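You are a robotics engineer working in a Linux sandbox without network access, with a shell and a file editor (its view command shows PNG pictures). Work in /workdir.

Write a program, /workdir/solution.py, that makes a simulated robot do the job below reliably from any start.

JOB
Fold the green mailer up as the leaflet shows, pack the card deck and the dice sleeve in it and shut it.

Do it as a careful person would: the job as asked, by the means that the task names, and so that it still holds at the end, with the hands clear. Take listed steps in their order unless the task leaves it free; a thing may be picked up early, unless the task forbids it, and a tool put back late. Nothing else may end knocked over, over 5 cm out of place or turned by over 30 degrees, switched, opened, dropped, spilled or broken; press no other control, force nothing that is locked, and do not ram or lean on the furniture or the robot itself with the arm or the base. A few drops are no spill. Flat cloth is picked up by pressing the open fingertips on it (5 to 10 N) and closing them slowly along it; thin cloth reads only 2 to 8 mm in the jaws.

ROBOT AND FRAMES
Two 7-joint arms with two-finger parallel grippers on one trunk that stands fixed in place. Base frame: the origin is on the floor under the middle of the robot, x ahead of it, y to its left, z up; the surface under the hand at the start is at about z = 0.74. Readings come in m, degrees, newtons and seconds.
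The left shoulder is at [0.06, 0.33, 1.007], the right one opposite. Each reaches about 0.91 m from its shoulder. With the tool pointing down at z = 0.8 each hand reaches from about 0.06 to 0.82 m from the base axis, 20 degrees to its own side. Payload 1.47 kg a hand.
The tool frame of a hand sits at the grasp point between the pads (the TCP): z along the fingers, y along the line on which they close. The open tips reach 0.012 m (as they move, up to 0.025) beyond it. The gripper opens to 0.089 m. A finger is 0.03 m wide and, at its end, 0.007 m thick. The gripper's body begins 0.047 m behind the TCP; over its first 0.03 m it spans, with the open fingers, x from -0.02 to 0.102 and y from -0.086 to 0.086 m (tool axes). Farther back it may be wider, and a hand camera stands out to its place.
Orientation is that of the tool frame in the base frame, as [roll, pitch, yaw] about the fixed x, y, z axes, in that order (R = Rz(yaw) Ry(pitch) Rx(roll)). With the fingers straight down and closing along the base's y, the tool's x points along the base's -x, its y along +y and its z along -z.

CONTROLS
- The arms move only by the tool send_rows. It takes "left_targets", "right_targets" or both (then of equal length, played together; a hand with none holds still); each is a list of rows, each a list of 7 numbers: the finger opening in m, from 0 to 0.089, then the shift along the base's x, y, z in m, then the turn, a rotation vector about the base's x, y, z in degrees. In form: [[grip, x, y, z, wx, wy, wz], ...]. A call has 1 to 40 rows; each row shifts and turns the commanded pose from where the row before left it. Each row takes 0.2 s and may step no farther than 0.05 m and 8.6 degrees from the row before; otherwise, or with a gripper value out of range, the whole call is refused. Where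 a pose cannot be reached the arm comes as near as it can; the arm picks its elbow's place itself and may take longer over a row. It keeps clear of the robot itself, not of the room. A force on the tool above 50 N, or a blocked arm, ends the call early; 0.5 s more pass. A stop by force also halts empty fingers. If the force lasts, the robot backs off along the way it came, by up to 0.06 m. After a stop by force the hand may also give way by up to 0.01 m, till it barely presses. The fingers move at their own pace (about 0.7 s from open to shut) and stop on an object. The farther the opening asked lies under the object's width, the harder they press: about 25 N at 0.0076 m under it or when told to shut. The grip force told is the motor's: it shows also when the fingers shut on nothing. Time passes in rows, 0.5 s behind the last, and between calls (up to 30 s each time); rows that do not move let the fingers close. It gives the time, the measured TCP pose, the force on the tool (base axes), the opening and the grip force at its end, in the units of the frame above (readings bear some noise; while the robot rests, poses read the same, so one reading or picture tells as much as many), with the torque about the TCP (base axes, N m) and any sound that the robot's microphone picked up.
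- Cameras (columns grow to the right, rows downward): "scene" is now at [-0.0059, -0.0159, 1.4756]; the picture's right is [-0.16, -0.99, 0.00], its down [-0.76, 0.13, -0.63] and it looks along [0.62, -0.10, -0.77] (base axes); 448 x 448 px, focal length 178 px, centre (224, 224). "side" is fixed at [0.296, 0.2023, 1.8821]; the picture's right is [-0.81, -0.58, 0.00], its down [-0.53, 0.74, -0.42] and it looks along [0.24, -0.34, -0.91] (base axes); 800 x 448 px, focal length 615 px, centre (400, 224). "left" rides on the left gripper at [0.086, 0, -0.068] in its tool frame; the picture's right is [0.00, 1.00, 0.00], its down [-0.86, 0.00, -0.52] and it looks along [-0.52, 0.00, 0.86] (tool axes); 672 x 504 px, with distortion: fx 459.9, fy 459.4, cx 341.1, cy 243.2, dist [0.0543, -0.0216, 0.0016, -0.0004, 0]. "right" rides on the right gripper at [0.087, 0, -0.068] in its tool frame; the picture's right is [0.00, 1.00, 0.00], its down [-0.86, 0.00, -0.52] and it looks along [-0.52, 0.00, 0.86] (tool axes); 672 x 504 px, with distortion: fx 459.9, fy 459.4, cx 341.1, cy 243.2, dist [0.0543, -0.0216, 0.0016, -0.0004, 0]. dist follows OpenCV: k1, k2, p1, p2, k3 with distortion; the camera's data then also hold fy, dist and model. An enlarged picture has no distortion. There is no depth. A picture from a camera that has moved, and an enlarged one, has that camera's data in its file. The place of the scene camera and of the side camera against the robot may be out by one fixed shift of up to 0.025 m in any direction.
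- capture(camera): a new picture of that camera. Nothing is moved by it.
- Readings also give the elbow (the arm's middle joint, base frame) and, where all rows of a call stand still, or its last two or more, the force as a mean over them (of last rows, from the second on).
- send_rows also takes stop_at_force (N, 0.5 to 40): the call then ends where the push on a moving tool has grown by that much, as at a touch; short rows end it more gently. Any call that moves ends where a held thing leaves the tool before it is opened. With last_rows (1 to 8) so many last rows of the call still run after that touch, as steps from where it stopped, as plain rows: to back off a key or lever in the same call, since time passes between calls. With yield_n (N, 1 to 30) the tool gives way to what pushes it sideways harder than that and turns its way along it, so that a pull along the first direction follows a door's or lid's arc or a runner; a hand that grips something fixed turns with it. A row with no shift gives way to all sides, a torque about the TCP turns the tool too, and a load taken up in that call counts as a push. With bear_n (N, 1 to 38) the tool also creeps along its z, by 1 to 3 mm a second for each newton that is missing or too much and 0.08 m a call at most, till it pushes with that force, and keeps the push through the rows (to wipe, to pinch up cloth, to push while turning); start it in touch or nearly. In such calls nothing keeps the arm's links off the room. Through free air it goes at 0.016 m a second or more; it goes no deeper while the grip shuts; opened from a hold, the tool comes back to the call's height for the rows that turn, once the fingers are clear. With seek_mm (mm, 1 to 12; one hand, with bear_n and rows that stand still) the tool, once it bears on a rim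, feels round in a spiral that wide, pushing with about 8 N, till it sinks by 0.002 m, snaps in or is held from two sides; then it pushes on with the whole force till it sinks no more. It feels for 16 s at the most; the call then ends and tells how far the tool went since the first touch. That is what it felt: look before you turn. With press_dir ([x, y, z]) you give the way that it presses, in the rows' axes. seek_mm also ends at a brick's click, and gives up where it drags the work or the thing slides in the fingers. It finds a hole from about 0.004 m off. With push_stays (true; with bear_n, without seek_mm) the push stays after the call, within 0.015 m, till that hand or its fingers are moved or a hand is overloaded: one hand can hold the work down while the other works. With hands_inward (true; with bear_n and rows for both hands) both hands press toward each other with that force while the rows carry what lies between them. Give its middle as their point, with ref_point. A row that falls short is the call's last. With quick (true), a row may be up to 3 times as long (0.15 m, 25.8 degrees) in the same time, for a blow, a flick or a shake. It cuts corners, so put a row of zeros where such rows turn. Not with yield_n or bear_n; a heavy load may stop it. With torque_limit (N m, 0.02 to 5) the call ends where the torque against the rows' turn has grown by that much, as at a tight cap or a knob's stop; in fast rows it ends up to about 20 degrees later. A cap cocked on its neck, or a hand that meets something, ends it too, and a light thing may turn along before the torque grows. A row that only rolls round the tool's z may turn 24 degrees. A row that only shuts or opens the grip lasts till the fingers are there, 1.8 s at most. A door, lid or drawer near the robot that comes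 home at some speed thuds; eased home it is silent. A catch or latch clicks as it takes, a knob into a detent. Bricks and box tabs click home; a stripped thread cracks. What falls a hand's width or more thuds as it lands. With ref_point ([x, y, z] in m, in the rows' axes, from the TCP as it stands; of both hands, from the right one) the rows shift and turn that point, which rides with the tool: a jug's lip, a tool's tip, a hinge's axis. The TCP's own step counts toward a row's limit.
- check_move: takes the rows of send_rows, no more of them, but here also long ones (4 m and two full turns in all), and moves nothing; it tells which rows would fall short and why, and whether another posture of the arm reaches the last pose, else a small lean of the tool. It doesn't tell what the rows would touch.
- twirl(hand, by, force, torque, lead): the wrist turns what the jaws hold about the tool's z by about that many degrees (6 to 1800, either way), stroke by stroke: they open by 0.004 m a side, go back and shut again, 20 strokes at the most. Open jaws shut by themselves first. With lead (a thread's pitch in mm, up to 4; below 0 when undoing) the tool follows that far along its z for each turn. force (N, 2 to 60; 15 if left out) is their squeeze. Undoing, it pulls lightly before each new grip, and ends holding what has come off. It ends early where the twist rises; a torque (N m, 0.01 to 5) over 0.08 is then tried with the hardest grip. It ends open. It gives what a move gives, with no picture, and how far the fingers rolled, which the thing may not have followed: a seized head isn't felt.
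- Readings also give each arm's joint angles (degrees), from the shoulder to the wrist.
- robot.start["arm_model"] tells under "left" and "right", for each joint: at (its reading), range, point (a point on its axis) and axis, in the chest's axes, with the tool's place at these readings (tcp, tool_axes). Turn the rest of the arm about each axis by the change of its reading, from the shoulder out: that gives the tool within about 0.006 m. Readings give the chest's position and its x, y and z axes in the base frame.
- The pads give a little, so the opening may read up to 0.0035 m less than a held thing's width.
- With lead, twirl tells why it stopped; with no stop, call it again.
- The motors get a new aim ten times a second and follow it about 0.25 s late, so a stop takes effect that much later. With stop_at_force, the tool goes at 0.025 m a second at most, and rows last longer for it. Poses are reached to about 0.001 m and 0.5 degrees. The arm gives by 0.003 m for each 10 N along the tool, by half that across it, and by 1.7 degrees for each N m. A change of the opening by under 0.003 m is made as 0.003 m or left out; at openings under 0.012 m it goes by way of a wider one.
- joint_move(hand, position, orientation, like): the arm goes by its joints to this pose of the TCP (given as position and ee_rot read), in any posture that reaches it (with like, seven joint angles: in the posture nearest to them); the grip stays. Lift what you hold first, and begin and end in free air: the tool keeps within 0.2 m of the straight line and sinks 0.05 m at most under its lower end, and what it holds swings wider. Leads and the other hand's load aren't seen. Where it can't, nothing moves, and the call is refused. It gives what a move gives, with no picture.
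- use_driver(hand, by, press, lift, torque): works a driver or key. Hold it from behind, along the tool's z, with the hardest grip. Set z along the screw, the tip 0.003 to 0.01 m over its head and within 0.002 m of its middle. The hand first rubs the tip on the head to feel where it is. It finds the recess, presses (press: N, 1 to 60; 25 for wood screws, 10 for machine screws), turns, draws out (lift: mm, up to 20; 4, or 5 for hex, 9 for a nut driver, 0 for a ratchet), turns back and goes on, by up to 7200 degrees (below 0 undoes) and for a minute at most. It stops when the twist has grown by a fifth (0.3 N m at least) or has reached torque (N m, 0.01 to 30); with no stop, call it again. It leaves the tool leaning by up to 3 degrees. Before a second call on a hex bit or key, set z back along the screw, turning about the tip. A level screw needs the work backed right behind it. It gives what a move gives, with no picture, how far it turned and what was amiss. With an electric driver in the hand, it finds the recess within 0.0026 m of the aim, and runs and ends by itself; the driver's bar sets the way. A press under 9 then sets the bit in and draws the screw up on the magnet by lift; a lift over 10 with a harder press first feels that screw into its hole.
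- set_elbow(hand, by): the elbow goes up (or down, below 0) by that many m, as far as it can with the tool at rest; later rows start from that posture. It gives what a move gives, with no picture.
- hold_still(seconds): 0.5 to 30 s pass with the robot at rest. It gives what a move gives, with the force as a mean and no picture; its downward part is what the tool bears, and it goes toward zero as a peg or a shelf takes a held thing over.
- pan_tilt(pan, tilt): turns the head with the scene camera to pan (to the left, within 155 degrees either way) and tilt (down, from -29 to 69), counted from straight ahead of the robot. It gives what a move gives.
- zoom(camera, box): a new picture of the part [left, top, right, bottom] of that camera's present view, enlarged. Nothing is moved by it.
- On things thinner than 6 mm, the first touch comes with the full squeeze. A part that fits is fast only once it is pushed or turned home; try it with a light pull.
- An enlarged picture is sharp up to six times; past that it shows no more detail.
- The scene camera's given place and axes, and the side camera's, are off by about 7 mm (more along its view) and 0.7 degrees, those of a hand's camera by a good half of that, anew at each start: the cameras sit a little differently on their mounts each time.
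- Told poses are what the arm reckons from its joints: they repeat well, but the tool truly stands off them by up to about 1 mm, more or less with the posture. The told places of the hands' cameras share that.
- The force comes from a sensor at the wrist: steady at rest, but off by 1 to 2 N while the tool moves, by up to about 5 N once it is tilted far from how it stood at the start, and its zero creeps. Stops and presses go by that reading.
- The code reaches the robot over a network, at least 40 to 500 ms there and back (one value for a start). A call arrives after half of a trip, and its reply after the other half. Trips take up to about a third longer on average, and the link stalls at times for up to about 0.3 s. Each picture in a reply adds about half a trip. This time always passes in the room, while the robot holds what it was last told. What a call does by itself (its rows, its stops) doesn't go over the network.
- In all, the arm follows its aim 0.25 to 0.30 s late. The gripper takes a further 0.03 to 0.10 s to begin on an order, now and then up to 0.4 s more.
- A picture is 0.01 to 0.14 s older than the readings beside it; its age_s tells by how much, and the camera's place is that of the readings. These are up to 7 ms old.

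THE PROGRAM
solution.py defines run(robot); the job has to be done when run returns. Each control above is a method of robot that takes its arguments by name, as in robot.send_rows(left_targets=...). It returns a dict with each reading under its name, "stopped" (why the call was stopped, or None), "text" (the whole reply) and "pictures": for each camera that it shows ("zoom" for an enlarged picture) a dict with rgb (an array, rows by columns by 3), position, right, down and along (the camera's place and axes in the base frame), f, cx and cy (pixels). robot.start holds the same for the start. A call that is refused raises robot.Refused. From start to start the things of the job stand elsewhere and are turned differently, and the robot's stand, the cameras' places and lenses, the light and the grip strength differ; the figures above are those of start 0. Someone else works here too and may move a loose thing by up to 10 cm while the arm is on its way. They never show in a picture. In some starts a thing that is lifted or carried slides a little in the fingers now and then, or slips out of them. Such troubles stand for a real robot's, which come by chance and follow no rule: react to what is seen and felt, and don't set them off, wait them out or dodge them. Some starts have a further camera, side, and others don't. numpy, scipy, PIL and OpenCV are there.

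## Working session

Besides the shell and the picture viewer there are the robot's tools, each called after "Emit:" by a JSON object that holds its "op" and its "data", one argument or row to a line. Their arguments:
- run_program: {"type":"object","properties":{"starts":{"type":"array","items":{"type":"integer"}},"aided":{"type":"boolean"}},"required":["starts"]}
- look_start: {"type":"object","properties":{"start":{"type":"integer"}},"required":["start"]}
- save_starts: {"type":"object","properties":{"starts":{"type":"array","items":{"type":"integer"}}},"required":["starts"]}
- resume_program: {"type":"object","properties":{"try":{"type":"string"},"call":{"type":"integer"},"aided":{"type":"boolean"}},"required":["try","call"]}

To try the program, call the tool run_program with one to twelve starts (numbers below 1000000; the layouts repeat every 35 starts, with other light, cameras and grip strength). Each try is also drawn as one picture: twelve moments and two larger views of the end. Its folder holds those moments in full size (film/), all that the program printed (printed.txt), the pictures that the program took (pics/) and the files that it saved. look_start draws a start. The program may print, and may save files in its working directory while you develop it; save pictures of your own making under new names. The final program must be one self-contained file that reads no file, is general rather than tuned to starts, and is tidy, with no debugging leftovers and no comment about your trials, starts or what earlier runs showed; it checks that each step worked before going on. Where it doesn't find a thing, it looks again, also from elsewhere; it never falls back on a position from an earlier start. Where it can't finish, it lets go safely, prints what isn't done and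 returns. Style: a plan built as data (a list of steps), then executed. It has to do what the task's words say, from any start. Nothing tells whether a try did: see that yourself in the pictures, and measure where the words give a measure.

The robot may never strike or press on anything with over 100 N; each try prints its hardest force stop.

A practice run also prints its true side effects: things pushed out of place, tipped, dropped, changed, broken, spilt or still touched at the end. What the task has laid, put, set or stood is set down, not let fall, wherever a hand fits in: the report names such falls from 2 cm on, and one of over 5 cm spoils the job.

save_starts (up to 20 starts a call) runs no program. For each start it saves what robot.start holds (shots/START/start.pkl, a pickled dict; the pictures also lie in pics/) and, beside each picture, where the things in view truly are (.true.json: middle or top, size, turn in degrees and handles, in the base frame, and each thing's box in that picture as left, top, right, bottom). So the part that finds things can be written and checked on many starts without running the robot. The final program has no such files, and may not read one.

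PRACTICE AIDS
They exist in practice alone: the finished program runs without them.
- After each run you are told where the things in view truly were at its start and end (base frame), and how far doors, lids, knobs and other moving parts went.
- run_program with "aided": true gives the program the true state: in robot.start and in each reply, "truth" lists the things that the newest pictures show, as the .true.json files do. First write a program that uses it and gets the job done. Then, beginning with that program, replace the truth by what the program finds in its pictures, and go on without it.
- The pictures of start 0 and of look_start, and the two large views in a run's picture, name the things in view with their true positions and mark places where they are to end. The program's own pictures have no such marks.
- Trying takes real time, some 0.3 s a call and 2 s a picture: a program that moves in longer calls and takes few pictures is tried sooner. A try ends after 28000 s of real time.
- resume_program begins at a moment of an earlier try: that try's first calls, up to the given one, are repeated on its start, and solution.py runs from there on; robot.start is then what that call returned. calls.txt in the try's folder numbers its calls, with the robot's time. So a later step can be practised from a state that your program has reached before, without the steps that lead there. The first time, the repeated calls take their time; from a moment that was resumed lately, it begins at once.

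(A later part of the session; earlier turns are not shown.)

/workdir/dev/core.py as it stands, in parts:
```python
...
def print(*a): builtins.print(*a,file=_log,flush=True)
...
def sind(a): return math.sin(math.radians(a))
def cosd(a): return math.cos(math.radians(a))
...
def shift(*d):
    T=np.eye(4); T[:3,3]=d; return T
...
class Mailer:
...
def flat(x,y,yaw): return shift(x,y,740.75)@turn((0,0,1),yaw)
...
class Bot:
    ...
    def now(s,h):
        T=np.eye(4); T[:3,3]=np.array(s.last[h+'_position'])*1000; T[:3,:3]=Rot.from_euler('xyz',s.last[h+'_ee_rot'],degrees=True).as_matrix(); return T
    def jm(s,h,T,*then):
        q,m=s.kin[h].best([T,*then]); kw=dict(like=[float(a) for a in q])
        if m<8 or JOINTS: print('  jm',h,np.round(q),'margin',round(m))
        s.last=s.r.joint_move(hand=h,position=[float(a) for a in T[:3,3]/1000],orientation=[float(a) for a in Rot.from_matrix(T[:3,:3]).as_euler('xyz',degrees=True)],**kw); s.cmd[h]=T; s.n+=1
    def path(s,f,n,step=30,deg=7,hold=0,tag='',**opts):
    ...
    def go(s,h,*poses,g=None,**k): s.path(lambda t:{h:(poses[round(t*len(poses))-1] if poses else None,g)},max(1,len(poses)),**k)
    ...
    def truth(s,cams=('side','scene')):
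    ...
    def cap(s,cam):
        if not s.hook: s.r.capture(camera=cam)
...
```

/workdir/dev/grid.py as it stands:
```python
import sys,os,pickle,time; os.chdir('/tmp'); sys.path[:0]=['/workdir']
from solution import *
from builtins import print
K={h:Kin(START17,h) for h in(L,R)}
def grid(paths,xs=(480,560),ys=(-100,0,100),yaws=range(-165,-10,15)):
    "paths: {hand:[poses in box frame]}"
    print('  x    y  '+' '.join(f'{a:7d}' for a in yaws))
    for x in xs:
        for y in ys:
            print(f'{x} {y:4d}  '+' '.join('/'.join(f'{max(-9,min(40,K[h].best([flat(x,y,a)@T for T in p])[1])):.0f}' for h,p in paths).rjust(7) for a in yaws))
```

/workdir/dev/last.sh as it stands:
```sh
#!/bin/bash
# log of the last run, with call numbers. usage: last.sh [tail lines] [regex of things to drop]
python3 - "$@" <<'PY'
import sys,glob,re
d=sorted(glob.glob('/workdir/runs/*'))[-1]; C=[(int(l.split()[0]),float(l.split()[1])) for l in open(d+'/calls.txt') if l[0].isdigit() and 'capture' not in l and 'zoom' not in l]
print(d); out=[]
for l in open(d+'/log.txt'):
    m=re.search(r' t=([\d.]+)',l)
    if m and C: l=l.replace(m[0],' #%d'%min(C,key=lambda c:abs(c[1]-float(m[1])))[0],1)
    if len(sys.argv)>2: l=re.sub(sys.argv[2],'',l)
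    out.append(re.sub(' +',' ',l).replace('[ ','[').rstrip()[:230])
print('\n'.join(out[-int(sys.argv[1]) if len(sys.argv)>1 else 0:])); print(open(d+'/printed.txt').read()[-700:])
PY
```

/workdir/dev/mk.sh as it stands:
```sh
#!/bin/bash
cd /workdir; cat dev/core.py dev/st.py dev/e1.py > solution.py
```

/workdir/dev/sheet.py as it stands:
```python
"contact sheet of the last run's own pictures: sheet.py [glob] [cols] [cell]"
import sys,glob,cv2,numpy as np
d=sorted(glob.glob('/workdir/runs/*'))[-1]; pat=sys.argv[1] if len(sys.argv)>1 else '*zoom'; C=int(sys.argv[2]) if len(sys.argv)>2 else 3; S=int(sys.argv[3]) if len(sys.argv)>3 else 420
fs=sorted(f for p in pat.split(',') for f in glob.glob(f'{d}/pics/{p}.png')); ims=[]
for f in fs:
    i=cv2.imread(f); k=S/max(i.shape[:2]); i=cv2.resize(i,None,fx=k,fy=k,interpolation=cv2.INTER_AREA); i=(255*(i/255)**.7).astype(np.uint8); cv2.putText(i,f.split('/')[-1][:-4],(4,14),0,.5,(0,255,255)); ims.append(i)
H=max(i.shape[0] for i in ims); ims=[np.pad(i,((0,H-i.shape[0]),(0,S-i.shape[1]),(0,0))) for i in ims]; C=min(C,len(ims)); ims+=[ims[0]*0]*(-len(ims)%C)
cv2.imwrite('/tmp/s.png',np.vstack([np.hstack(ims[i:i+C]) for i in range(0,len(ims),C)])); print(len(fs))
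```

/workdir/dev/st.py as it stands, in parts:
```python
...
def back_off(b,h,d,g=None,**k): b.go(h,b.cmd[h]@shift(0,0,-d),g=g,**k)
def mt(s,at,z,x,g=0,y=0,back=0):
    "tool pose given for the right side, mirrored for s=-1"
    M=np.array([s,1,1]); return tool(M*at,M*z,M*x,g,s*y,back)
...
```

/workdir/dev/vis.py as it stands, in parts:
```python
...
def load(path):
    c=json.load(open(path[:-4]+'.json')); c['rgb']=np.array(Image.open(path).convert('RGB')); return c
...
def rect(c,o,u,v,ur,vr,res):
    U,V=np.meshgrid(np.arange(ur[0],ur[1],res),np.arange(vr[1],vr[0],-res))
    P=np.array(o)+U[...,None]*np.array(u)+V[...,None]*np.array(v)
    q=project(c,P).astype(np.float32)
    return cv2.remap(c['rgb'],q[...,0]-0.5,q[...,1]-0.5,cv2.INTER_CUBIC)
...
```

```bash
cd /workdir; ls runs/026_start17/pics; python3 dev/sheet.py '*zoom,*right' 2 700
```

```text
169_scene.json
169_scene.png
172_scene.json
172_scene.png
189_side.json
189_side.png
190_zoom.json
190_zoom.png
199_side.json
199_side.png
200_zoom.json
200_zoom.png
204_side.json
204_side.png
205_zoom.json
205_zoom.png
206_right.json
206_right.png
208_scene.json
208_scene.png
4
```

View /tmp/s.png

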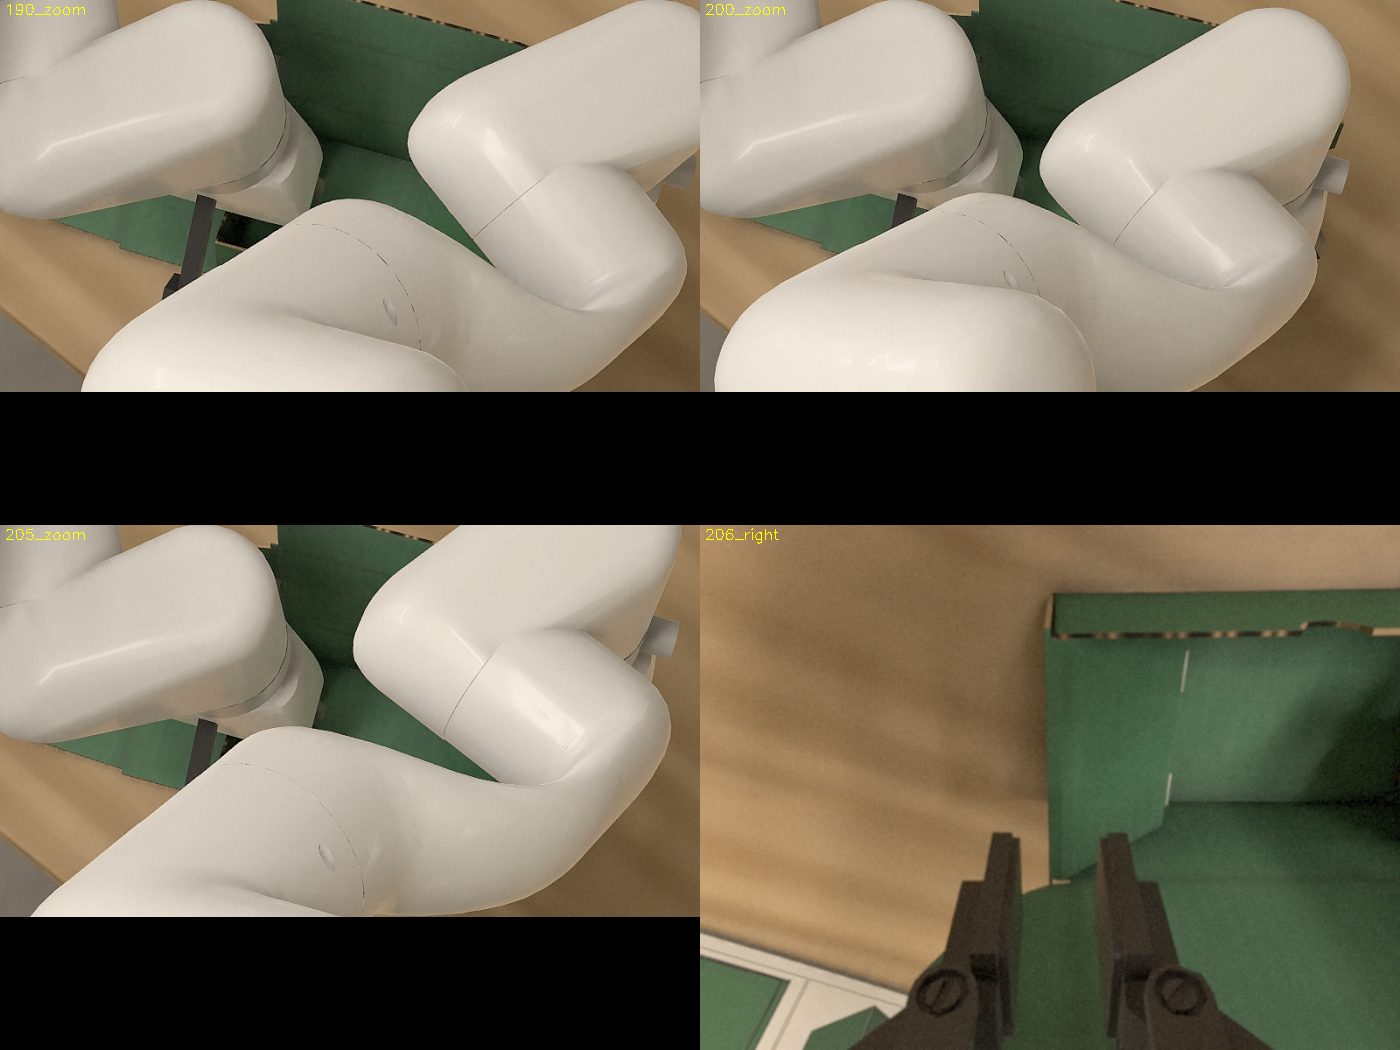

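```bash
cd /workdir; cat > dev/e1.py <<'E'
def init(b,pose,**a):
    b.m=Mailer(pose); b.m.a.update(a)
    if not b.hook: b.truth()
def run(robot):
    b=Bot(robot); init(b,flat(510,-70,-67),front=91,back=91,fearl=90,bearl=90,fearr=90,bearr=90,outerr=90,topr=48,innerr=50); m=b.m; P=m.pose; s=1; h=R
    A=lambda u,z,lam,g=0,y=0: (P@mt(s,(u,0,z),(-sind(lam),0,-cosd(lam)),(0,-1,0),g,y=g/2+y),g)
    def run(*W,**k): b.path(lambda t:{h:W[round(t*len(W))-1]},len(W),**k)
    def arc(f,lam,r=42,c=2):
        u=87-r*sind(f); z=62+r*cosd(f); return A(u,z,lam,(92+c-u)/cosd(lam))
    run(A(45,90,5,52),hold=1)
    for f,lam,c in((90,5,4),(110,5,4),(135,3,2),(155,0,1),(165,0,0)):
        run(arc(f,lam,c=c),step=5,tag=f'a{f}')
    run(A(79,24,0,13),hold=2,tag='up')
    run(A(82,26,0,8),hold=3,tag='sq')
    run(A(88,26,0,0),hold=3,tag='sq0')
    run(A(88,22,0,0),hold=3,tag='dn'); run(A(88,16,0,0),hold=3,tag='dn')
    b.go(h,g=20,hold=3,tag='open'); back_off(b,h,100,tag='off'); b.cap(h); b.truth()
E
dev/mk.sh
```

```text
(no output)
```

Emit:
{"op": "resume_program", "data": {
  "try": "026_start17",
  "call": 164,
  "aided": true
}}

```text
start 17: the program ran to its end; ended at 344 s after 16 calls; force stops 3, the hardest at 57 N; side effects: mo box left front ear is still touched; mo box left back ear is still touched; picture: runs/027_start17/film.png
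truly, at the start (base frame, m): green mailer middle [0.474, -0.071, 0.741], turned -90.0 degrees; card deck middle [0.562, 0.214, 0.749], turned 42.0 degrees; green mailer inside top [0.478, -0.071, 0.742], turned -90.0 degrees; dice sleeve middle [0.578, -0.377, 0.751], turned 0.0 degrees; green mailer left inner wall middle [0.475, 0.117, 0.741], turned to 0.0 degrees (shut 90.0, open 0.0); green mailer left wall top middle [0.475, 0.084, 0.741], turned to 0.0 degrees (shut 90.0, open 0.0); green mailer left outer wall middle [0.475, 0.051, 0.741], turned to -0.0 degrees (shut 90.0, open 0.0); green mailer left front ear middle [0.392, 0.041, 0.741], turned to -0.0 degrees (shut 90.0, open 0.0); green mailer left back ear middle [0.557, 0.041, 0.741], turned to 0.0 degrees (shut 90.0, open 0.0); green mailer right front ear middle [0.391, -0.182, 0.741], turned to -0.0 degrees (shut 90.0, open 0.0); green mailer right wall top middle [0.473, -0.226, 0.741], turned to 0.0 degrees (shut 90.0, open 0.0); green mailer right outer wall middle [0.473, -0.193, 0.741], turned to -0.0 degrees (shut 90.0, open 0.0); green mailer right inner wall middle [0.473, -0.259, 0.741], turned to 0.0 degrees (shut 90.0, open 0.0); green mailer front wall middle [0.39, -0.071, 0.741], turned to 0.0 degrees (shut 90.0, open 0.0); green mailer right back ear middle [0.556, -0.183, 0.741], turned to 0.0 degrees (shut 90.0, open 0.0); green mailer left lid wing middle [0.643, 0.034, 0.741], turned to 0.0 degrees (shut 90.0, open 0.0)
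truly, at the end (base frame, m): green mailer middle [0.513, -0.067, 0.741], turned -67.0 degrees; card deck middle [0.52, 0.4, 0.749], turned 90.0 degrees; green mailer inside top [0.516, -0.066, 0.742], turned -67.0 degrees; dice sleeve middle [0.52, -0.401, 0.751], turned 0.0 degrees; green mailer left front ear middle [0.451, 0.003, 0.77], turned to 89.8 degrees (shut 90.0, open 0.0); green mailer left back ear middle [0.505, 0.026, 0.77], turned to 89.8 degrees (shut 90.0, open 0.0); green mailer left outer wall middle [0.465, 0.045, 0.741], turned to 0.7 degrees (shut 90.0, open 0.0); green mailer left wall top middle [0.452, 0.076, 0.742], turned to 0.3 degrees (shut 90.0, open 0.0); green mailer right lid wing middle [0.601, -0.144, 0.856], turned to -1.2 degrees (shut 90.0, open 0.0); green mailer left lid wing middle [0.518, 0.05, 0.856], turned to 1.2 degrees (shut 90.0, open 0.0); green mailer front wall middle [0.464, -0.088, 0.772], turned to 91.5 degrees (shut 90.0, open 0.0); green mailer back wall middle [0.561, -0.046, 0.772], turned to 91.1 degrees (shut 90.0, open 0.0); green mailer left inner wall middle [0.439, 0.106, 0.743], turned to 0.2 degrees (shut 90.0, open 0.0); green mailer tuck flap middle [0.558, -0.048, 0.936], turned to -0.4 degrees (shut 90.0, open 0.0); green mailer lid middle [0.56, -0.047, 0.855], turned to 0.1 degrees (shut 90.0, open 0.0); green mailer right inner wall middle [0.567, -0.195, 0.789], turned to 50.2 degrees (shut 90.0, open 0.0)
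truly, parts that move: green mailer left inner wall turns from 90 (shut) to 0 (open) degrees: 0 at the start, 0 to 0.3 on the way, 0.2 at the end; green mailer left wall top turns from 90 (shut) to 0 (open) degrees: 0 at the start, 0 to 0.3 on the way, 0.3 at the end; green mailer left outer wall turns from 90 (shut) to 0 (open) degrees: -0 at the start, -0 to 6.9 on the way, 0.7 at the end; green mailer left front ear turns from 90 (shut) to 0 (open) degrees: -0 at the start, -0 to 91.5 on the way, 89.8 at the end; green mailer left back ear turns from 90 (shut) to 0 (open) degrees: 0 at the start, 0 to 92 on the way, 89.8 at the end; green mailer right front ear turns from 90 (shut) to 0 (open) degrees: -0 at the start, -0 to 90 on the way, 89.4 at the end; green mailer right wall top turns from 90 (shut) to 0 (open) degrees: 0 at the start, 0 to 92.3 on the way, 70.6 at the end; green mailer right outer wall turns from 90 (shut) to 0 (open) degrees: -0 at the start, -0 to 90.4 on the way, 8.1 at the end
```

```bash
cd /workdir; dev/last.sh 40 '(fearl|bearl)=\d+'
```

```text
/workdir/runs/027_start17
 truth [510. -70.] -67.0 front=91 back=91 lid=-1 wingl=1 fearr=90 bearr=90 outerr=90 topr=77 innerr=51 wingr=-1
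a90 #167 |r e=[7 2 4] F=[7.3 0.1 4.7] g=51.7 box=512,-68,743 y-66 t1 innerr=61 fearr=89 bearr=88 topr=58 outerr=45
a110 #168 |r e=[9 4 13] F=[8.2 -6.4 21. ] g=50.2 box=512,-67,741 y-66 t0 innerr=54 fearr=89 bearr=88 topr=65 outerr=44 front=92
a135 #169 |r e=[11 6 24] F=[8.2 -14.3 43.7] g=39.5 box=512,-67,741 y-66 t0 innerr=34 bearr=88 topr=84 fearr=89 outerr=43 front=92
 !! a155 stopped in row 2 (right hand): the force on the tool passed its limit at 57 N (the reading
a155 #170 |r e=[0 0 0] F=[0.3 -0.2 4. ] g=35.0 box=513,-67,741 y-66 t0 innerr=54 bearr=88 topr=66 fearr=89 outerr=38 front=92
 !! a165 stopped in row 8 (right hand): the force on the tool passed its limit at 54 N (the reading
a165 #171 |r e=[0 0 0] F=[1.6 -1.4 4.9] g=16.3 box=513,-66,741 y-66 t0 innerr=56 bearr=88 fearr=89 topr=69 outerr=29 front=92
up #172 |r e=[8 13 28] F=[8.2 3.3 45.5] g=16.0 box=513,-66,741 y-66 t0 innerr=36 bearr=88 fearr=89 outerr=24 topr=92 front=92
sq #173 |r e=[8 13 24] F=[8.8 2.6 41.7] g=15.2 box=513,-66,741 y-66 t0 innerr=40 bearr=88 fearr=89 outerr=22 topr=91 front=92
sq0 #174 |r e=[5 13 25] F=[6.6 3.7 41.6] g=14.4 box=513,-66,741 y-66 t0 innerr=42 bearr=88 fearr=89 outerr=22 topr=89 front=92
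dn #175 |r e=[6 13 28] F=[5.6 -2.6 48.8] g=14.1 box=513,-66,741 y-66 t0 innerr=44 bearr=88 fearr=89 outerr=21 topr=89 front=92
 !! dn stopped in row 2 (right hand): the force on the tool passed its limit at 56 N (the reading
dn #176 |r e=[0 0 0] F=[-1.2 0.2 4. ] g=2.7 box=515,-69,742 y-66 t1 innerr=65 bearr=86 fearr=89 outerr=18 topr=74 front=92
open #177 |r e=[1 -1 0] F=[0.3 -0.5 0.5] g=20.1 box=514,-68,741 y-66 t0 bearr=85 innerr=65 fearr=89 outerr=8 topr=71 front=92
off #178 |r e=[2 -2 -2] F=[0. 0. -0.2] g=20.1 box=513,-67,741 y-67 t0 front=92 back=91 innerr=50
 truth [513. -67.] -67.0 front=92 back=91 wingl=1 fearr=90 bearr=90 outerr=90 topr=77 innerr=50 wingr=-1
```

```bash
cd /workdir; cat > dev/e1.py <<'E'
def init(b,pose,**a):
    b.m=Mailer(pose); b.m.a.update(a)
    if not b.hook: b.truth()
def run(robot):
    b=Bot(robot); init(b,flat(510,-68,-67),front=91,back=91,fearl=90,bearl=90,fearr=90,bearr=90,outerr=90,topr=48,innerr=50); m=b.m; P=m.pose; s=1; h=R
    A=lambda u,z,lam,g=0,y=0: (P@mt(s,(u,0,z),(-sind(lam),0,-cosd(lam)),(0,-1,0),g,y=g/2+y),g)
    def run(*W,**k): b.path(lambda t:{h:W[round(t*len(W))-1]},len(W),**k)
    print(np.round(np.linalg.inv(P)@b.now(R),2))
    run(A(75,24,0,17),hold=2,tag='up')
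    run(A(79,28,0,13),hold=2,tag='up')
    run(A(82,30,0,8),hold=3,tag='sq')
    run(A(88,31,0,0),hold=3,tag='sq0')
    run(A(88,27,0,0),hold=3,tag='dn'); run(A(88,20,0,0),hold=3,tag='dn')
    b.go(h,g=20,hold=3,tag='open'); back_off(b,h,100,tag='off'); b.cap(h); b.truth()
E
dev/mk.sh
```

```text
(no output)
```

Emit:
{"op": "resume_program", "data": {
  "try": "026_start17",
  "call": 157,
  "aided": true
}}

```text
start 17: the program ran to its end; ended at 326 s after 11 calls; force stops 0; side effects: mo box left front ear is still touched; mo box left back ear is still touched; picture: runs/028_start17/film.png
truly, at the start (base frame, m): green mailer middle [0.474, -0.071, 0.741], turned -90.0 degrees; card deck middle [0.562, 0.214, 0.749], turned 42.0 degrees; green mailer inside top [0.478, -0.071, 0.742], turned -90.0 degrees; dice sleeve middle [0.578, -0.377, 0.751], turned 0.0 degrees; green mailer left inner wall middle [0.475, 0.117, 0.741], turned to 0.0 degrees (shut 90.0, open 0.0); green mailer left wall top middle [0.475, 0.084, 0.741], turned to 0.0 degrees (shut 90.0, open 0.0); green mailer left outer wall middle [0.475, 0.051, 0.741], turned to -0.0 degrees (shut 90.0, open 0.0); green mailer left front ear middle [0.392, 0.041, 0.741], turned to -0.0 degrees (shut 90.0, open 0.0); green mailer left back ear middle [0.557, 0.041, 0.741], turned to 0.0 degrees (shut 90.0, open 0.0); green mailer right front ear middle [0.391, -0.182, 0.741], turned to -0.0 degrees (shut 90.0, open 0.0); green mailer right wall top middle [0.473, -0.226, 0.741], turned to 0.0 degrees (shut 90.0, open 0.0); green mailer right outer wall middle [0.473, -0.193, 0.741], turned to -0.0 degrees (shut 90.0, open 0.0); green mailer right inner wall middle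 [0.473, -0.259, 0.741], turned to 0.0 degrees (shut 90.0, open 0.0); green mailer front wall middle [0.39, -0.071, 0.741], turned to 0.0 degrees (shut 90.0, open 0.0); green mailer right back ear middle [0.556, -0.183, 0.741], turned to 0.0 degrees (shut 90.0, open 0.0); green mailer left lid wing middle [0.643, 0.034, 0.741], turned to 0.0 degrees (shut 90.0, open 0.0)
truly, at the end (base frame, m): green mailer middle [0.511, -0.069, 0.741], turned -67.0 degrees; card deck middle [0.52, 0.4, 0.749], turned 90.0 degrees; green mailer inside top [0.515, -0.067, 0.742], turned -67.0 degrees; dice sleeve middle [0.52, -0.401, 0.751], turned 0.0 degrees; green mailer left front ear middle [0.449, 0.001, 0.77], turned to 89.8 degrees (shut 90.0, open 0.0); green mailer left back ear middle [0.503, 0.024, 0.77], turned to 90.2 degrees (shut 90.0, open 0.0); green mailer left outer wall middle [0.463, 0.043, 0.741], turned to 0.6 degrees (shut 90.0, open 0.0); green mailer right lid wing middle [0.601, -0.145, 0.856], turned to -1.1 degrees (shut 90.0, open 0.0); green mailer left wall top middle [0.45, 0.074, 0.742], turned to 0.3 degrees (shut 90.0, open 0.0); green mailer right wall top middle [0.547, -0.152, 0.804], turned to 65.8 degrees (shut 90.0, open 0.0); green mailer left lid wing middle [0.517, 0.049, 0.856], turned to 1.2 degrees (shut 90.0, open 0.0); green mailer front wall middle [0.463, -0.09, 0.772], turned to 91.4 degrees (shut 90.0, open 0.0); green mailer back wall middle [0.56, -0.048, 0.772], turned to 91.4 degrees (shut 90.0, open 0.0); green mailer left inner wall middle [0.437, 0.104, 0.742], turned to 0.2 degrees (shut 90.0, open 0.0); green mailer lid middle [0.559, -0.048, 0.855], turned to -1.4 degrees (shut 90.0, open 0.0); green mailer right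 inner wall middle [0.539, -0.133, 0.781], turned to 79.4 degrees (shut 90.0, open 0.0)
truly, parts that move: green mailer left inner wall turns from 90 (shut) to 0 (open) degrees: 0 at the start, 0 to 0.3 on the way, 0.2 at the end; green mailer left wall top turns from 90 (shut) to 0 (open) degrees: 0 at the start, 0 to 0.3 on the way, 0.3 at the end; green mailer left outer wall turns from 90 (shut) to 0 (open) degrees: -0 at the start, -0 to 6.9 on the way, 0.6 at the end; green mailer left front ear turns from 90 (shut) to 0 (open) degrees: -0 at the start, -0 to 91.5 on the way, 89.8 at the end; green mailer left back ear turns from 90 (shut) to 0 (open) degrees: 0 at the start, 0 to 92 on the way, 90.2 at the end; green mailer right front ear turns from 90 (shut) to 0 (open) degrees: -0 at the start, -0 to 90 on the way, 89.5 at the end; green mailer right wall top turns from 90 (shut) to 0 (open) degrees: 0 at the start, 0 to 86.8 on the way, 65.8 at the end; green mailer right outer wall turns from 90 (shut) to 0 (open) degrees: -0 at the start, -0 to 90.4 on the way, 89.5 at the end
```

```bash
cd /workdir; dev/last.sh 40 '(fearl|bearl)=\d+'
```

```text
/workdir/runs/028_start17
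 truth [510. -68.] -67.0 front=91 back=91 fearr=90 bearr=90 outerr=90 topr=87 innerr=73 wingr=-1
[[-0.02 -1. -0. 82.91]
 [-1. 0.02 -0. -1.73]
 [0. 0. -1. 47.35]
 [0. 0. 0. 1. ]]
up #159 |r e=[0 0 0] F=[1. -1.9 -0.4] g=17.5 box=511,-68,741 y-67 t0 topr=87 innerr=77 outerr=90 fearr=90 bearr=90 front=91
up #160 |r e=[-1 -1 -1] F=[1.3 -0.4 -2.7] g=14.8 box=511,-69,743 y-67 t1 topr=87 innerr=81 outerr=90 fearr=90 bearr=90 front=91
sq #161 |r e=[0 0 -1] F=[0.3 -0.8 -3.1] g=12.9 box=511,-69,744 y-67 t2 topr=82 innerr=89 outerr=90 fearr=90 bearr=90 front=91
sq0 #162 |r e=[2 0 -2] F=[1.7 -1. -3.7] g=6.8 box=511,-69,744 y-67 t2 topr=73 innerr=107 outerr=90 fearr=90 bearr=90 front=91
dn #163 |r e=[2 0 0] F=[4. -1.2 -1.6] g=6.5 box=511,-69,743 y-67 t1 topr=73 innerr=107 outerr=90 fearr=90 bearr=90 front=91
dn #164 |r e=[2 0 4] F=[2.8 -4.4 6.5] g=6.5 box=511,-69,741 y-67 t0 topr=73 innerr=107 outerr=90 fearr=90 bearr=90 front=91
open #165 |r e=[2 0 4] F=[0.2 -0.6 -0.3] g=19.8 box=511,-69,741 y-67 t0 topr=73 innerr=97 outerr=90 fearr=90 bearr=90 front=91
off #166 |r e=[0 -1 0] F=[0.3 0.2 -0.1] g=19.8 box=511,-69,741 y-67 t0 topr=66 front=91 back=91 innerr=80
 truth [511. -69.] -67.0 front=91 back=91 lid=-1 wingl=1 fearr=90 bearr=90 outerr=90 topr=66 innerr=80 wingr=-1
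```

```bash
cd /workdir; ls runs/004_start17/pics runs/005_start17/pics runs/006_start17/pics | grep png | tr '\n' ' '; python3 - <<'E'
import sys,glob; sys.path.insert(0,'dev')
import vis,numpy as np,cv2
for f in sorted(glob.glob('runs/004_start17/pics/*.png')):
    c=vis.load(f); print(f[-14:],np.round(c['position'],3),np.round(c['along'],2),round(c['f']))
E
```

```text
000_left.png 000_right.png 000_scene.png 000_side.png 004_right.png 007_right.png 009_right.png 012_right.png 014_right.png 020_left.png 023_left.png 027_left.png 029_left.png 032_left.png 000_left.png 000_right.png 000_scene.png 000_side.png 007_zoom.png 009_zoom.png 012_zoom.png 013_zoom.png 017_zoom.png 019_zoom.png 022_zoom.png 023_zoom.png 029_side.png 000_left.png 000_right.png 000_scene.png 000_side.png 015_zoom.png 027_right.png 028_scene.png s/000_left.png [0.355 0.137 1.089] [ 0.52 -0.   -0.86] 460
/000_right.png [ 0.324 -0.212  1.131] [ 0.52 -0.   -0.85] 460
/000_scene.png [-4.000e-03 -1.000e-03  1.476e+00] [ 0.64 -0.01 -0.77] 229
s/000_side.png [ 0.182 -0.308  1.986] [ 0.26  0.21 -0.94] 615
/004_right.png [ 0.504 -0.101  1.157] [ 0.11  0.   -0.99] 460
/007_right.png [ 0.394 -0.221  0.958] [ 0.11 -0.   -0.99] 460
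/009_right.png [ 0.584 -0.161  0.978] [ 0.11  0.   -0.99] 460
/012_right.png [ 0.394 -0.001  0.958] [ 0.11 -0.   -0.99] 460
/014_right.png [ 0.548 -0.033  0.974] [ 0.11  0.   -0.99] 460
s/020_left.png [0.406 0.078 1.233] [ 0.2  -0.   -0.98] 460
s/023_left.png [0.406 0.078 1.233] [ 0.2  -0.   -0.98] 460
s/027_left.png [0.406 0.078 1.233] [ 0.2  -0.   -0.98] 460
s/029_left.png [0.406 0.078 1.233] [ 0.2  -0.   -0.98] 460
s/032_left.png [0.406 0.078 1.233] [ 0.2  -0.   -0.98] 460
```

```bash
cd /workdir; python3 - <<'E'
import sys,glob; sys.path.insert(0,'dev')
import vis,numpy as np,cv2
c=vis.load('runs/004_start17/pics/007_right.png')
a=vis.rect(c,(.474,-.071,.7415),(0,-1,0),(1,0,0),(.05,.23),(-.07,.07),.0002)
a=np.clip(a*2.2,0,255).astype(np.uint8)
for u in range(60,230,10): cv2.putText(a,str(u),(int((u-50)*5)-12,15),0,.4,(255,255,0)); cv2.line(a,(int((u-50)*5),18),(int((u-50)*5),28),(255,255,0))
for v in range(-60,70,10): cv2.putText(a,str(v),(2,int((70-v)*5)+4),0,.4,(255,255,0))
cv2.imwrite('/tmp/s.png',a[...,::-1])
E
```

```text
(no output)
```

View /tmp/s.png

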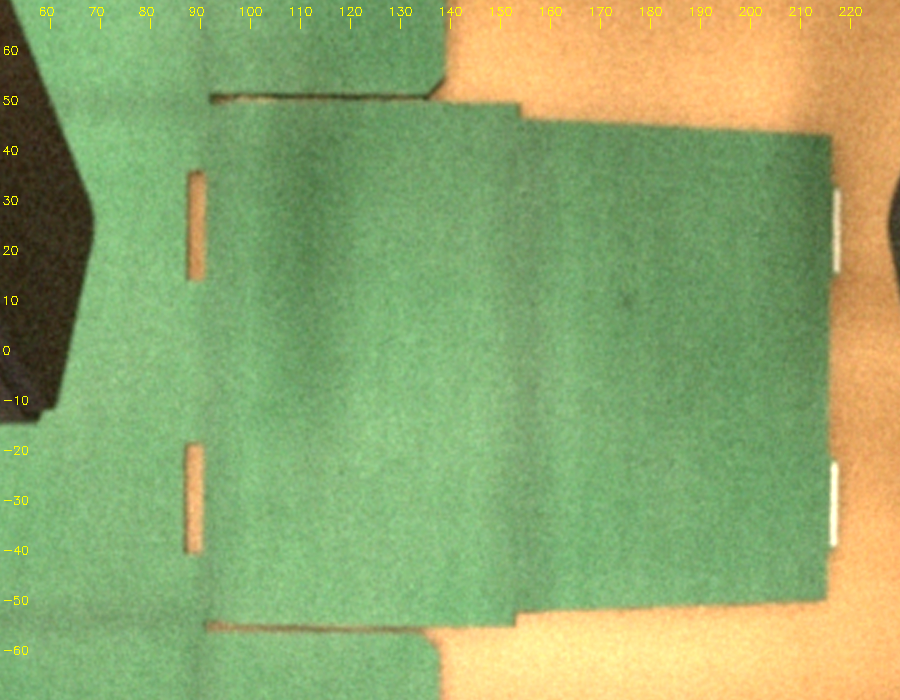

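```bash
cd /workdir
cat > dev/e1.py <<'E'
def init(b,pose,**a):
    b.m=Mailer(pose); b.m.a.update(a)
    if not b.hook: b.truth()
def run(robot):
    b=Bot(robot); init(b,flat(510,-68,-67),front=91,back=91,fearl=90,bearl=90,fearr=90,bearr=90,outerr=90,topr=48,innerr=50); m=b.m; P=m.pose; s=1; h=R
    b.grip[R]=0
    for k in range(5): b.go(R,shift(0,0,-4)@b.cmd[R],step=2,hold=2,tag='dn')
    b.go(R,b.now(R)); b.go(h,g=20,hold=5,tag='open'); back_off(b,h,100,tag='off'); b.cap(h); b.truth()
E
dev/mk.sh
```

```text
(no output)
```

Emit:
{"op": "resume_program", "data": {
  "try": "028_start17",
  "call": 164,
  "aided": true
}}

```text
start 17: the program ran to its end; ended at 336 s after 11 calls; force stops 0; side effects: mo box left front ear is still touched; mo box left back ear is still touched; picture: runs/029_start17/film.png
truly, at the start (base frame, m): green mailer middle [0.474, -0.071, 0.741], turned -90.0 degrees; card deck middle [0.562, 0.214, 0.749], turned 42.0 degrees; green mailer inside top [0.478, -0.071, 0.742], turned -90.0 degrees; dice sleeve middle [0.578, -0.377, 0.751], turned 0.0 degrees; green mailer left inner wall middle [0.475, 0.117, 0.741], turned to 0.0 degrees (shut 90.0, open 0.0); green mailer left wall top middle [0.475, 0.084, 0.741], turned to 0.0 degrees (shut 90.0, open 0.0); green mailer left outer wall middle [0.475, 0.051, 0.741], turned to -0.0 degrees (shut 90.0, open 0.0); green mailer left front ear middle [0.392, 0.041, 0.741], turned to -0.0 degrees (shut 90.0, open 0.0); green mailer left back ear middle [0.557, 0.041, 0.741], turned to 0.0 degrees (shut 90.0, open 0.0); green mailer right front ear middle [0.391, -0.182, 0.741], turned to -0.0 degrees (shut 90.0, open 0.0); green mailer right wall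 top middle [0.473, -0.226, 0.741], turned to 0.0 degrees (shut 90.0, open 0.0); green mailer right outer wall middle [0.473, -0.193, 0.741], turned to -0.0 degrees (shut 90.0, open 0.0); green mailer right inner wall middle [0.473, -0.259, 0.741], turned to 0.0 degrees (shut 90.0, open 0.0); green mailer front wall middle [0.39, -0.071, 0.741], turned to 0.0 degrees (shut 90.0, open 0.0); green mailer right back ear middle [0.556, -0.183, 0.741], turned to 0.0 degrees (shut 90.0, open 0.0); green mailer left lid wing middle [0.643, 0.034, 0.741], turned to 0.0 degrees (shut 90.0, open 0.0)
truly, at the end (base frame, m): green mailer middle [0.512, -0.069, 0.741], turned -66.0 degrees; card deck middle [0.52, 0.4, 0.749], turned 90.0 degrees; green mailer inside top [0.515, -0.067, 0.742], turned -66.0 degrees; dice sleeve middle [0.52, -0.401, 0.751], turned 0.0 degrees; green mailer left front ear middle [0.449, 0.001, 0.77], turned to 90.0 degrees (shut 90.0, open 0.0); green mailer left back ear middle [0.503, 0.024, 0.77], turned to 90.4 degrees (shut 90.0, open 0.0); green mailer left outer wall middle [0.463, 0.043, 0.741], turned to 0.7 degrees (shut 90.0, open 0.0); green mailer right lid wing middle [0.602, -0.145, 0.856], turned to -1.1 degrees (shut 90.0, open 0.0); green mailer right wall top middle [0.547, -0.15, 0.803], turned to 79.5 degrees (shut 90.0, open 0.0); green mailer left wall top middle [0.45, 0.074, 0.742], turned to 0.3 degrees (shut 90.0, open 0.0); green mailer front wall middle [0.463, -0.09, 0.772], turned to 91.3 degrees (shut 90.0, open 0.0); green mailer lid middle [0.559, -0.048, 0.855], turned to -1.3 degrees (shut 90.0, open 0.0); green mailer back wall middle [0.56, -0.048, 0.772], turned to 91.3 degrees (shut 90.0, open 0.0);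 green mailer right inner wall middle [0.546, -0.147, 0.773], turned to 99.8 degrees (shut 90.0, open 0.0); green mailer left inner wall middle [0.436, 0.104, 0.742], turned to 0.2 degrees (shut 90.0, open 0.0); green mailer right outer wall middle [0.548, -0.152, 0.772], turned to 89.9 degrees (shut 90.0, open 0.0)
truly, parts that move: green mailer left inner wall turns from 90 (shut) to 0 (open) degrees: 0 at the start, 0 to 0.2 on the way, 0.2 at the end; green mailer left wall top turns from 90 (shut) to 0 (open) degrees: 0 at the start, 0 to 0.3 on the way, 0.3 at the end; green mailer left outer wall turns from 90 (shut) to 0 (open) degrees: -0 at the start, -0 to 2 on the way, 0.7 at the end; green mailer left front ear turns from 90 (shut) to 0 (open) degrees: -0 at the start, -0 to 90.7 on the way, 90 at the end; green mailer left back ear turns from 90 (shut) to 0 (open) degrees: 0 at the start, 0 to 91 on the way, 90.4 at the end; green mailer right front ear turns from 90 (shut) to 0 (open) degrees: -0 at the start, -0 to 89.9 on the way, 89.5 at the end; green mailer right wall top turns from 90 (shut) to 0 (open) degrees: 0 at the start, 0 to 86.8 on the way, 79.5 at the end; green mailer right outer wall turns from 90 (shut) to 0 (open) degrees: -0 at the start, -0 to 90.4 on the way, 89.9 at the end
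```

```bash
cd /workdir; dev/last.sh 40 '(fearl|bearl)=\d+'
```

```text
/workdir/runs/029_start17
 truth [511. -69.] -67.0 front=91 back=91 fearr=90 bearr=90 outerr=90 topr=73 innerr=107 wingr=-1
dn #166 |r e=[0 0 4] F=[1.6 -8.3 14.9] g=6.5 box=511,-69,741 y-66 t0 topr=73 innerr=107 outerr=90 fearr=90 front=91 back=91
dn #167 |r e=[0 1 8] F=[1.4 -9.9 22.3] g=6.5 box=512,-69,741 y-66 t0 topr=73 innerr=107 outerr=90 fearr=90 front=91 back=91
dn #168 |r e=[0 1 10] F=[1.2 -12.1 27.4] g=6.5 box=512,-69,741 y-66 t0 innerr=106 topr=74 outerr=90 fearr=90 front=91 back=91
dn #169 |r e=[0 2 12] F=[1.2 -10.1 28.2] g=6.5 box=512,-69,741 y-66 t0 innerr=104 outerr=90 topr=76 fearr=90 front=91 back=91
dn #170 |r e=[0 4 12] F=[1.7 -9.6 28.7] g=6.5 box=512,-69,741 y-66 t0 innerr=102 outerr=90 topr=79 fearr=90 back=91 front=91
open #172 |r e=[0 0 0] F=[0.2 -0.5 -0.3] g=19.8 box=512,-69,741 y-66 t0 innerr=100 outerr=90 topr=80 fearr=90 back=91 front=91
off #173 |r e=[-3 0 -4] F=[0.4 0.1 0.1] g=19.8 box=512,-69,741 y-66 t0 topr=80 front=91 innerr=100 back=91 outerr=90
 truth [512. -69.] -66.0 front=91 back=91 lid=-1 fearr=90 bearr=90 outerr=90 topr=80 innerr=100 wingr=-1
```

```bash
cd /workdir
cat > dev/e1.py <<'E'
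def init(b,pose,**a):
    b.m=Mailer(pose); b.m.a.update(a)
    if not b.hook: b.truth()
def run(robot):
    b=Bot(robot); init(b,flat(510,-68,-67),front=91,back=91,fearl=90,bearl=90,fearr=90,bearr=90,outerr=90,topr=48,innerr=50); m=b.m; P=m.pose; s=1; h=R
    A=lambda u,z,lam,g=0,y=0: P@mt(s,(u,0,z),(-sind(lam),0.08,-cosd(lam)),(0,-1,0),g,y=g/2+y)
    b.go(R,A(87,90,0),g=0,hold=2); b.go(R,A(87,68,0))
    for z in(62,58,54,50): b.go(R,A(87,z,0),step=2,hold=2,tag='press')
    print(b.last['text'])
    b.go(R,A(87,120,0),tag='up'); b.go(L,g=25,hold=3,tag='rel'); back_off(b,L,100); b.go(L,hold=20,tag='wait'); b.cap(h); b.truth()
E
dev/mk.sh
```

```text
(no output)
```

Emit:
{"op": "resume_program", "data": {
  "try": "029_start17",
  "call": 173,
  "aided": true
}}

```text
start 17: the program ran to its end; ended at 357 s after 13 calls; force stops 0; side effects: none; picture: runs/030_start17/film.png
truly, at the start (base frame, m): green mailer middle [0.474, -0.071, 0.741], turned -90.0 degrees; card deck middle [0.562, 0.214, 0.749], turned 42.0 degrees; green mailer inside top [0.478, -0.071, 0.742], turned -90.0 degrees; dice sleeve middle [0.578, -0.377, 0.751], turned 0.0 degrees; green mailer left inner wall middle [0.475, 0.117, 0.741], turned to 0.0 degrees (shut 90.0, open 0.0); green mailer left wall top middle [0.475, 0.084, 0.741], turned to 0.0 degrees (shut 90.0, open 0.0); green mailer left outer wall middle [0.475, 0.051, 0.741], turned to -0.0 degrees (shut 90.0, open 0.0); green mailer left front ear middle [0.392, 0.041, 0.741], turned to -0.0 degrees (shut 90.0, open 0.0); green mailer left back ear middle [0.557, 0.041, 0.741], turned to 0.0 degrees (shut 90.0, open 0.0); green mailer right front ear middle [0.391, -0.182, 0.741], turned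 to -0.0 degrees (shut 90.0, open 0.0); green mailer right wall top middle [0.473, -0.226, 0.741], turned to 0.0 degrees (shut 90.0, open 0.0); green mailer right outer wall middle [0.473, -0.193, 0.741], turned to -0.0 degrees (shut 90.0, open 0.0); green mailer right inner wall middle [0.473, -0.259, 0.741], turned to 0.0 degrees (shut 90.0, open 0.0); green mailer front wall middle [0.39, -0.071, 0.741], turned to 0.0 degrees (shut 90.0, open 0.0); green mailer right back ear middle [0.556, -0.183, 0.741], turned to 0.0 degrees (shut 90.0, open 0.0); green mailer left lid wing middle [0.643, 0.034, 0.741], turned to 0.0 degrees (shut 90.0, open 0.0)
truly, at the end (base frame, m): green mailer middle [0.51, -0.069, 0.741], turned -67.0 degrees; card deck middle [0.52, 0.4, 0.749], turned 90.0 degrees; green mailer inside top [0.514, -0.067, 0.742], turned -67.0 degrees; dice sleeve middle [0.52, -0.401, 0.751], turned 0.0 degrees; green mailer right lid wing middle [0.6, -0.146, 0.856], turned to -1.1 degrees (shut 90.0, open 0.0); green mailer left lid wing middle [0.517, 0.049, 0.856], turned to 1.2 degrees (shut 90.0, open 0.0); green mailer right wall top middle [0.545, -0.151, 0.803], turned to 91.1 degrees (shut 90.0, open 0.0); green mailer left front ear middle [0.449, 0.001, 0.77], turned to 89.7 degrees (shut 90.0, open 0.0); green mailer lid middle [0.558, -0.049, 0.855], turned to -1.2 degrees (shut 90.0, open 0.0); green mailer left back ear middle [0.502, 0.026, 0.77], turned to 84.9 degrees (shut 90.0, open 0.0); green mailer right inner wall middle [0.544, -0.148, 0.772], turned to 89.2 degrees (shut 90.0, open 0.0); green mailer tuck flap middle [0.558, -0.048, 0.936], turned to -0.3 degrees (shut 90.0, open 0.0); green mailer right outer wall middle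 [0.545, -0.153, 0.772], turned to 89.6 degrees (shut 90.0, open 0.0); green mailer right front ear middle [0.517, -0.162, 0.77], turned to 89.5 degrees (shut 90.0, open 0.0); green mailer left outer wall middle [0.463, 0.044, 0.741], turned to 0.7 degrees (shut 90.0, open 0.0); green mailer front wall middle [0.461, -0.089, 0.772], turned to 91.2 degrees (shut 90.0, open 0.0)
truly, parts that move: green mailer left inner wall turns from 90 (shut) to 0 (open) degrees: 0 at the start, 0 to 0.2 on the way, 0.2 at the end; green mailer left wall top turns from 90 (shut) to 0 (open) degrees: 0 at the start, 0 to 0.3 on the way, 0.3 at the end; green mailer left outer wall turns from 90 (shut) to 0 (open) degrees: -0 at the start, -0 to 0.7 on the way, 0.7 at the end; green mailer left front ear turns from 90 (shut) to 0 (open) degrees: -0 at the start, -0 to 90 on the way, 89.7 at the end; green mailer left back ear turns from 90 (shut) to 0 (open) degrees: 0 at the start, 0 to 90.4 on the way, 84.9 at the end; green mailer right front ear turns from 90 (shut) to 0 (open) degrees: -0 at the start, -0 to 89.5 on the way, 89.5 at the end; green mailer right wall top turns from 90 (shut) to 0 (open) degrees: 0 at the start, 0 to 91.2 on the way, 91.1 at the end; green mailer right outer wall turns from 90 (shut) to 0 (open) degrees: -0 at the start, -0 to 90 on the way, 89.6 at the end
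```

```bash
cd /workdir; dev/last.sh 40 '(fearl|bearl)=\d+'
```

```text
/workdir/runs/030_start17
 truth [512. -69.] -66.0 front=91 back=91 lid=-1 fearr=90 bearr=90 outerr=90 topr=80 innerr=100
press #177 |r e=[0 0 2] F=[-0.1 -1.1 3.9] g=0.0 box=512,-69,741 y-66 t0 topr=80 innerr=100 outerr=90 fearr=90 front=91 back=91
press #178 |r e=[0 1 5] F=[-0.9 -4.1 11.2] g=0.0 box=512,-69,741 y-66 t0 topr=88 innerr=91 outerr=90 fearr=90 front=91 back=91 heard: click, click
press #179 |r e=[0 1 9] F=[-1.8 -7.2 18.8] g=0.0 box=512,-69,741 y-66 t0 topr=88 innerr=91 outerr=90 fearr=90 front=91 back=91
press #180 |r e=[0 1 13] F=[-2.9 -10.8 27. ] g=0.0 box=512,-69,741 y-66 t0 topr=91 innerr=90 outerr=90 fearr=90 front=91 back=91
time_s: 344.8
left_position: [0.4751, 0.0121, 0.7745]
left_ee_rot: [-179.8, 8.2, -157.4]
left_force: [1.0, 1.0, 10.9]
left_mean force: [0.96, 0.95, 10.89]
left_wrist_torque: [0.05, -0.05, 0.14]
left_opening: 0.0023
left_grip_force: 16.7
left_joint angles: [49.7, 25.3, -10.7, 120.2, -5.2, 31.2, -112.9]
left_elbow: [0.1792, 0.2049, 1.25]
right_position: [0.5465, -0.1493, 0.827]
right_ee_rot: [-180.0, 4.2, -156.0]
right_force: [-11.0, -1.7, 26.9]
right_mean force: [-11.08, -1.76, 26.95]
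right_wrist_torque: [-0.19, 0.61, -0.03]
right_opening: 0.0
right_grip_force: 14.1
right_joint angles: [73.5, 31.1, -57.0, 118.1, 37.5, 45.7, 150.4]
right_elbow: [0.152, -0.174, 1.2429]
right joints allow a turn about the tool's z of: [40.0, -360.0]
chest position: [-0.0007, 0.0001, 1.0071]
chest axes: [[1.0, 0.0, 0.0009], [0.0, 1.0, -0.0001], [-0.0009, 0.0001, 1.0]]
head pan, tilt: [-0.9, 50.2]
up #181 |r e=[1 0 1] F=[-0.1 0. 0. ] g=0.0 box=512,-69,741 y-66 t0 topr=91 front=91 back=91 innerr=89 outerr=90
rel #182 |l e=[-1 0 0] F=[0. -0.3 0.6] g=24.7 box=510,-69,741 y-67 t0 topr=91 front=91 back=91 innerr=89 outerr=90
wait #184 |l e=[-1 -2 -7] F=[0.2 -0.3 0.5] g=24.7 box=510,-69,741 y-67 t0 topr=91 innerr=89 outerr=90 fearr=90 front=91 back=91
 truth [510. -69.] -67.0 front=91 back=91 lid=-1 wingl=1 fearr=90 bearr=90 outerr=90 topr=91 innerr=89 wingr=-1
```

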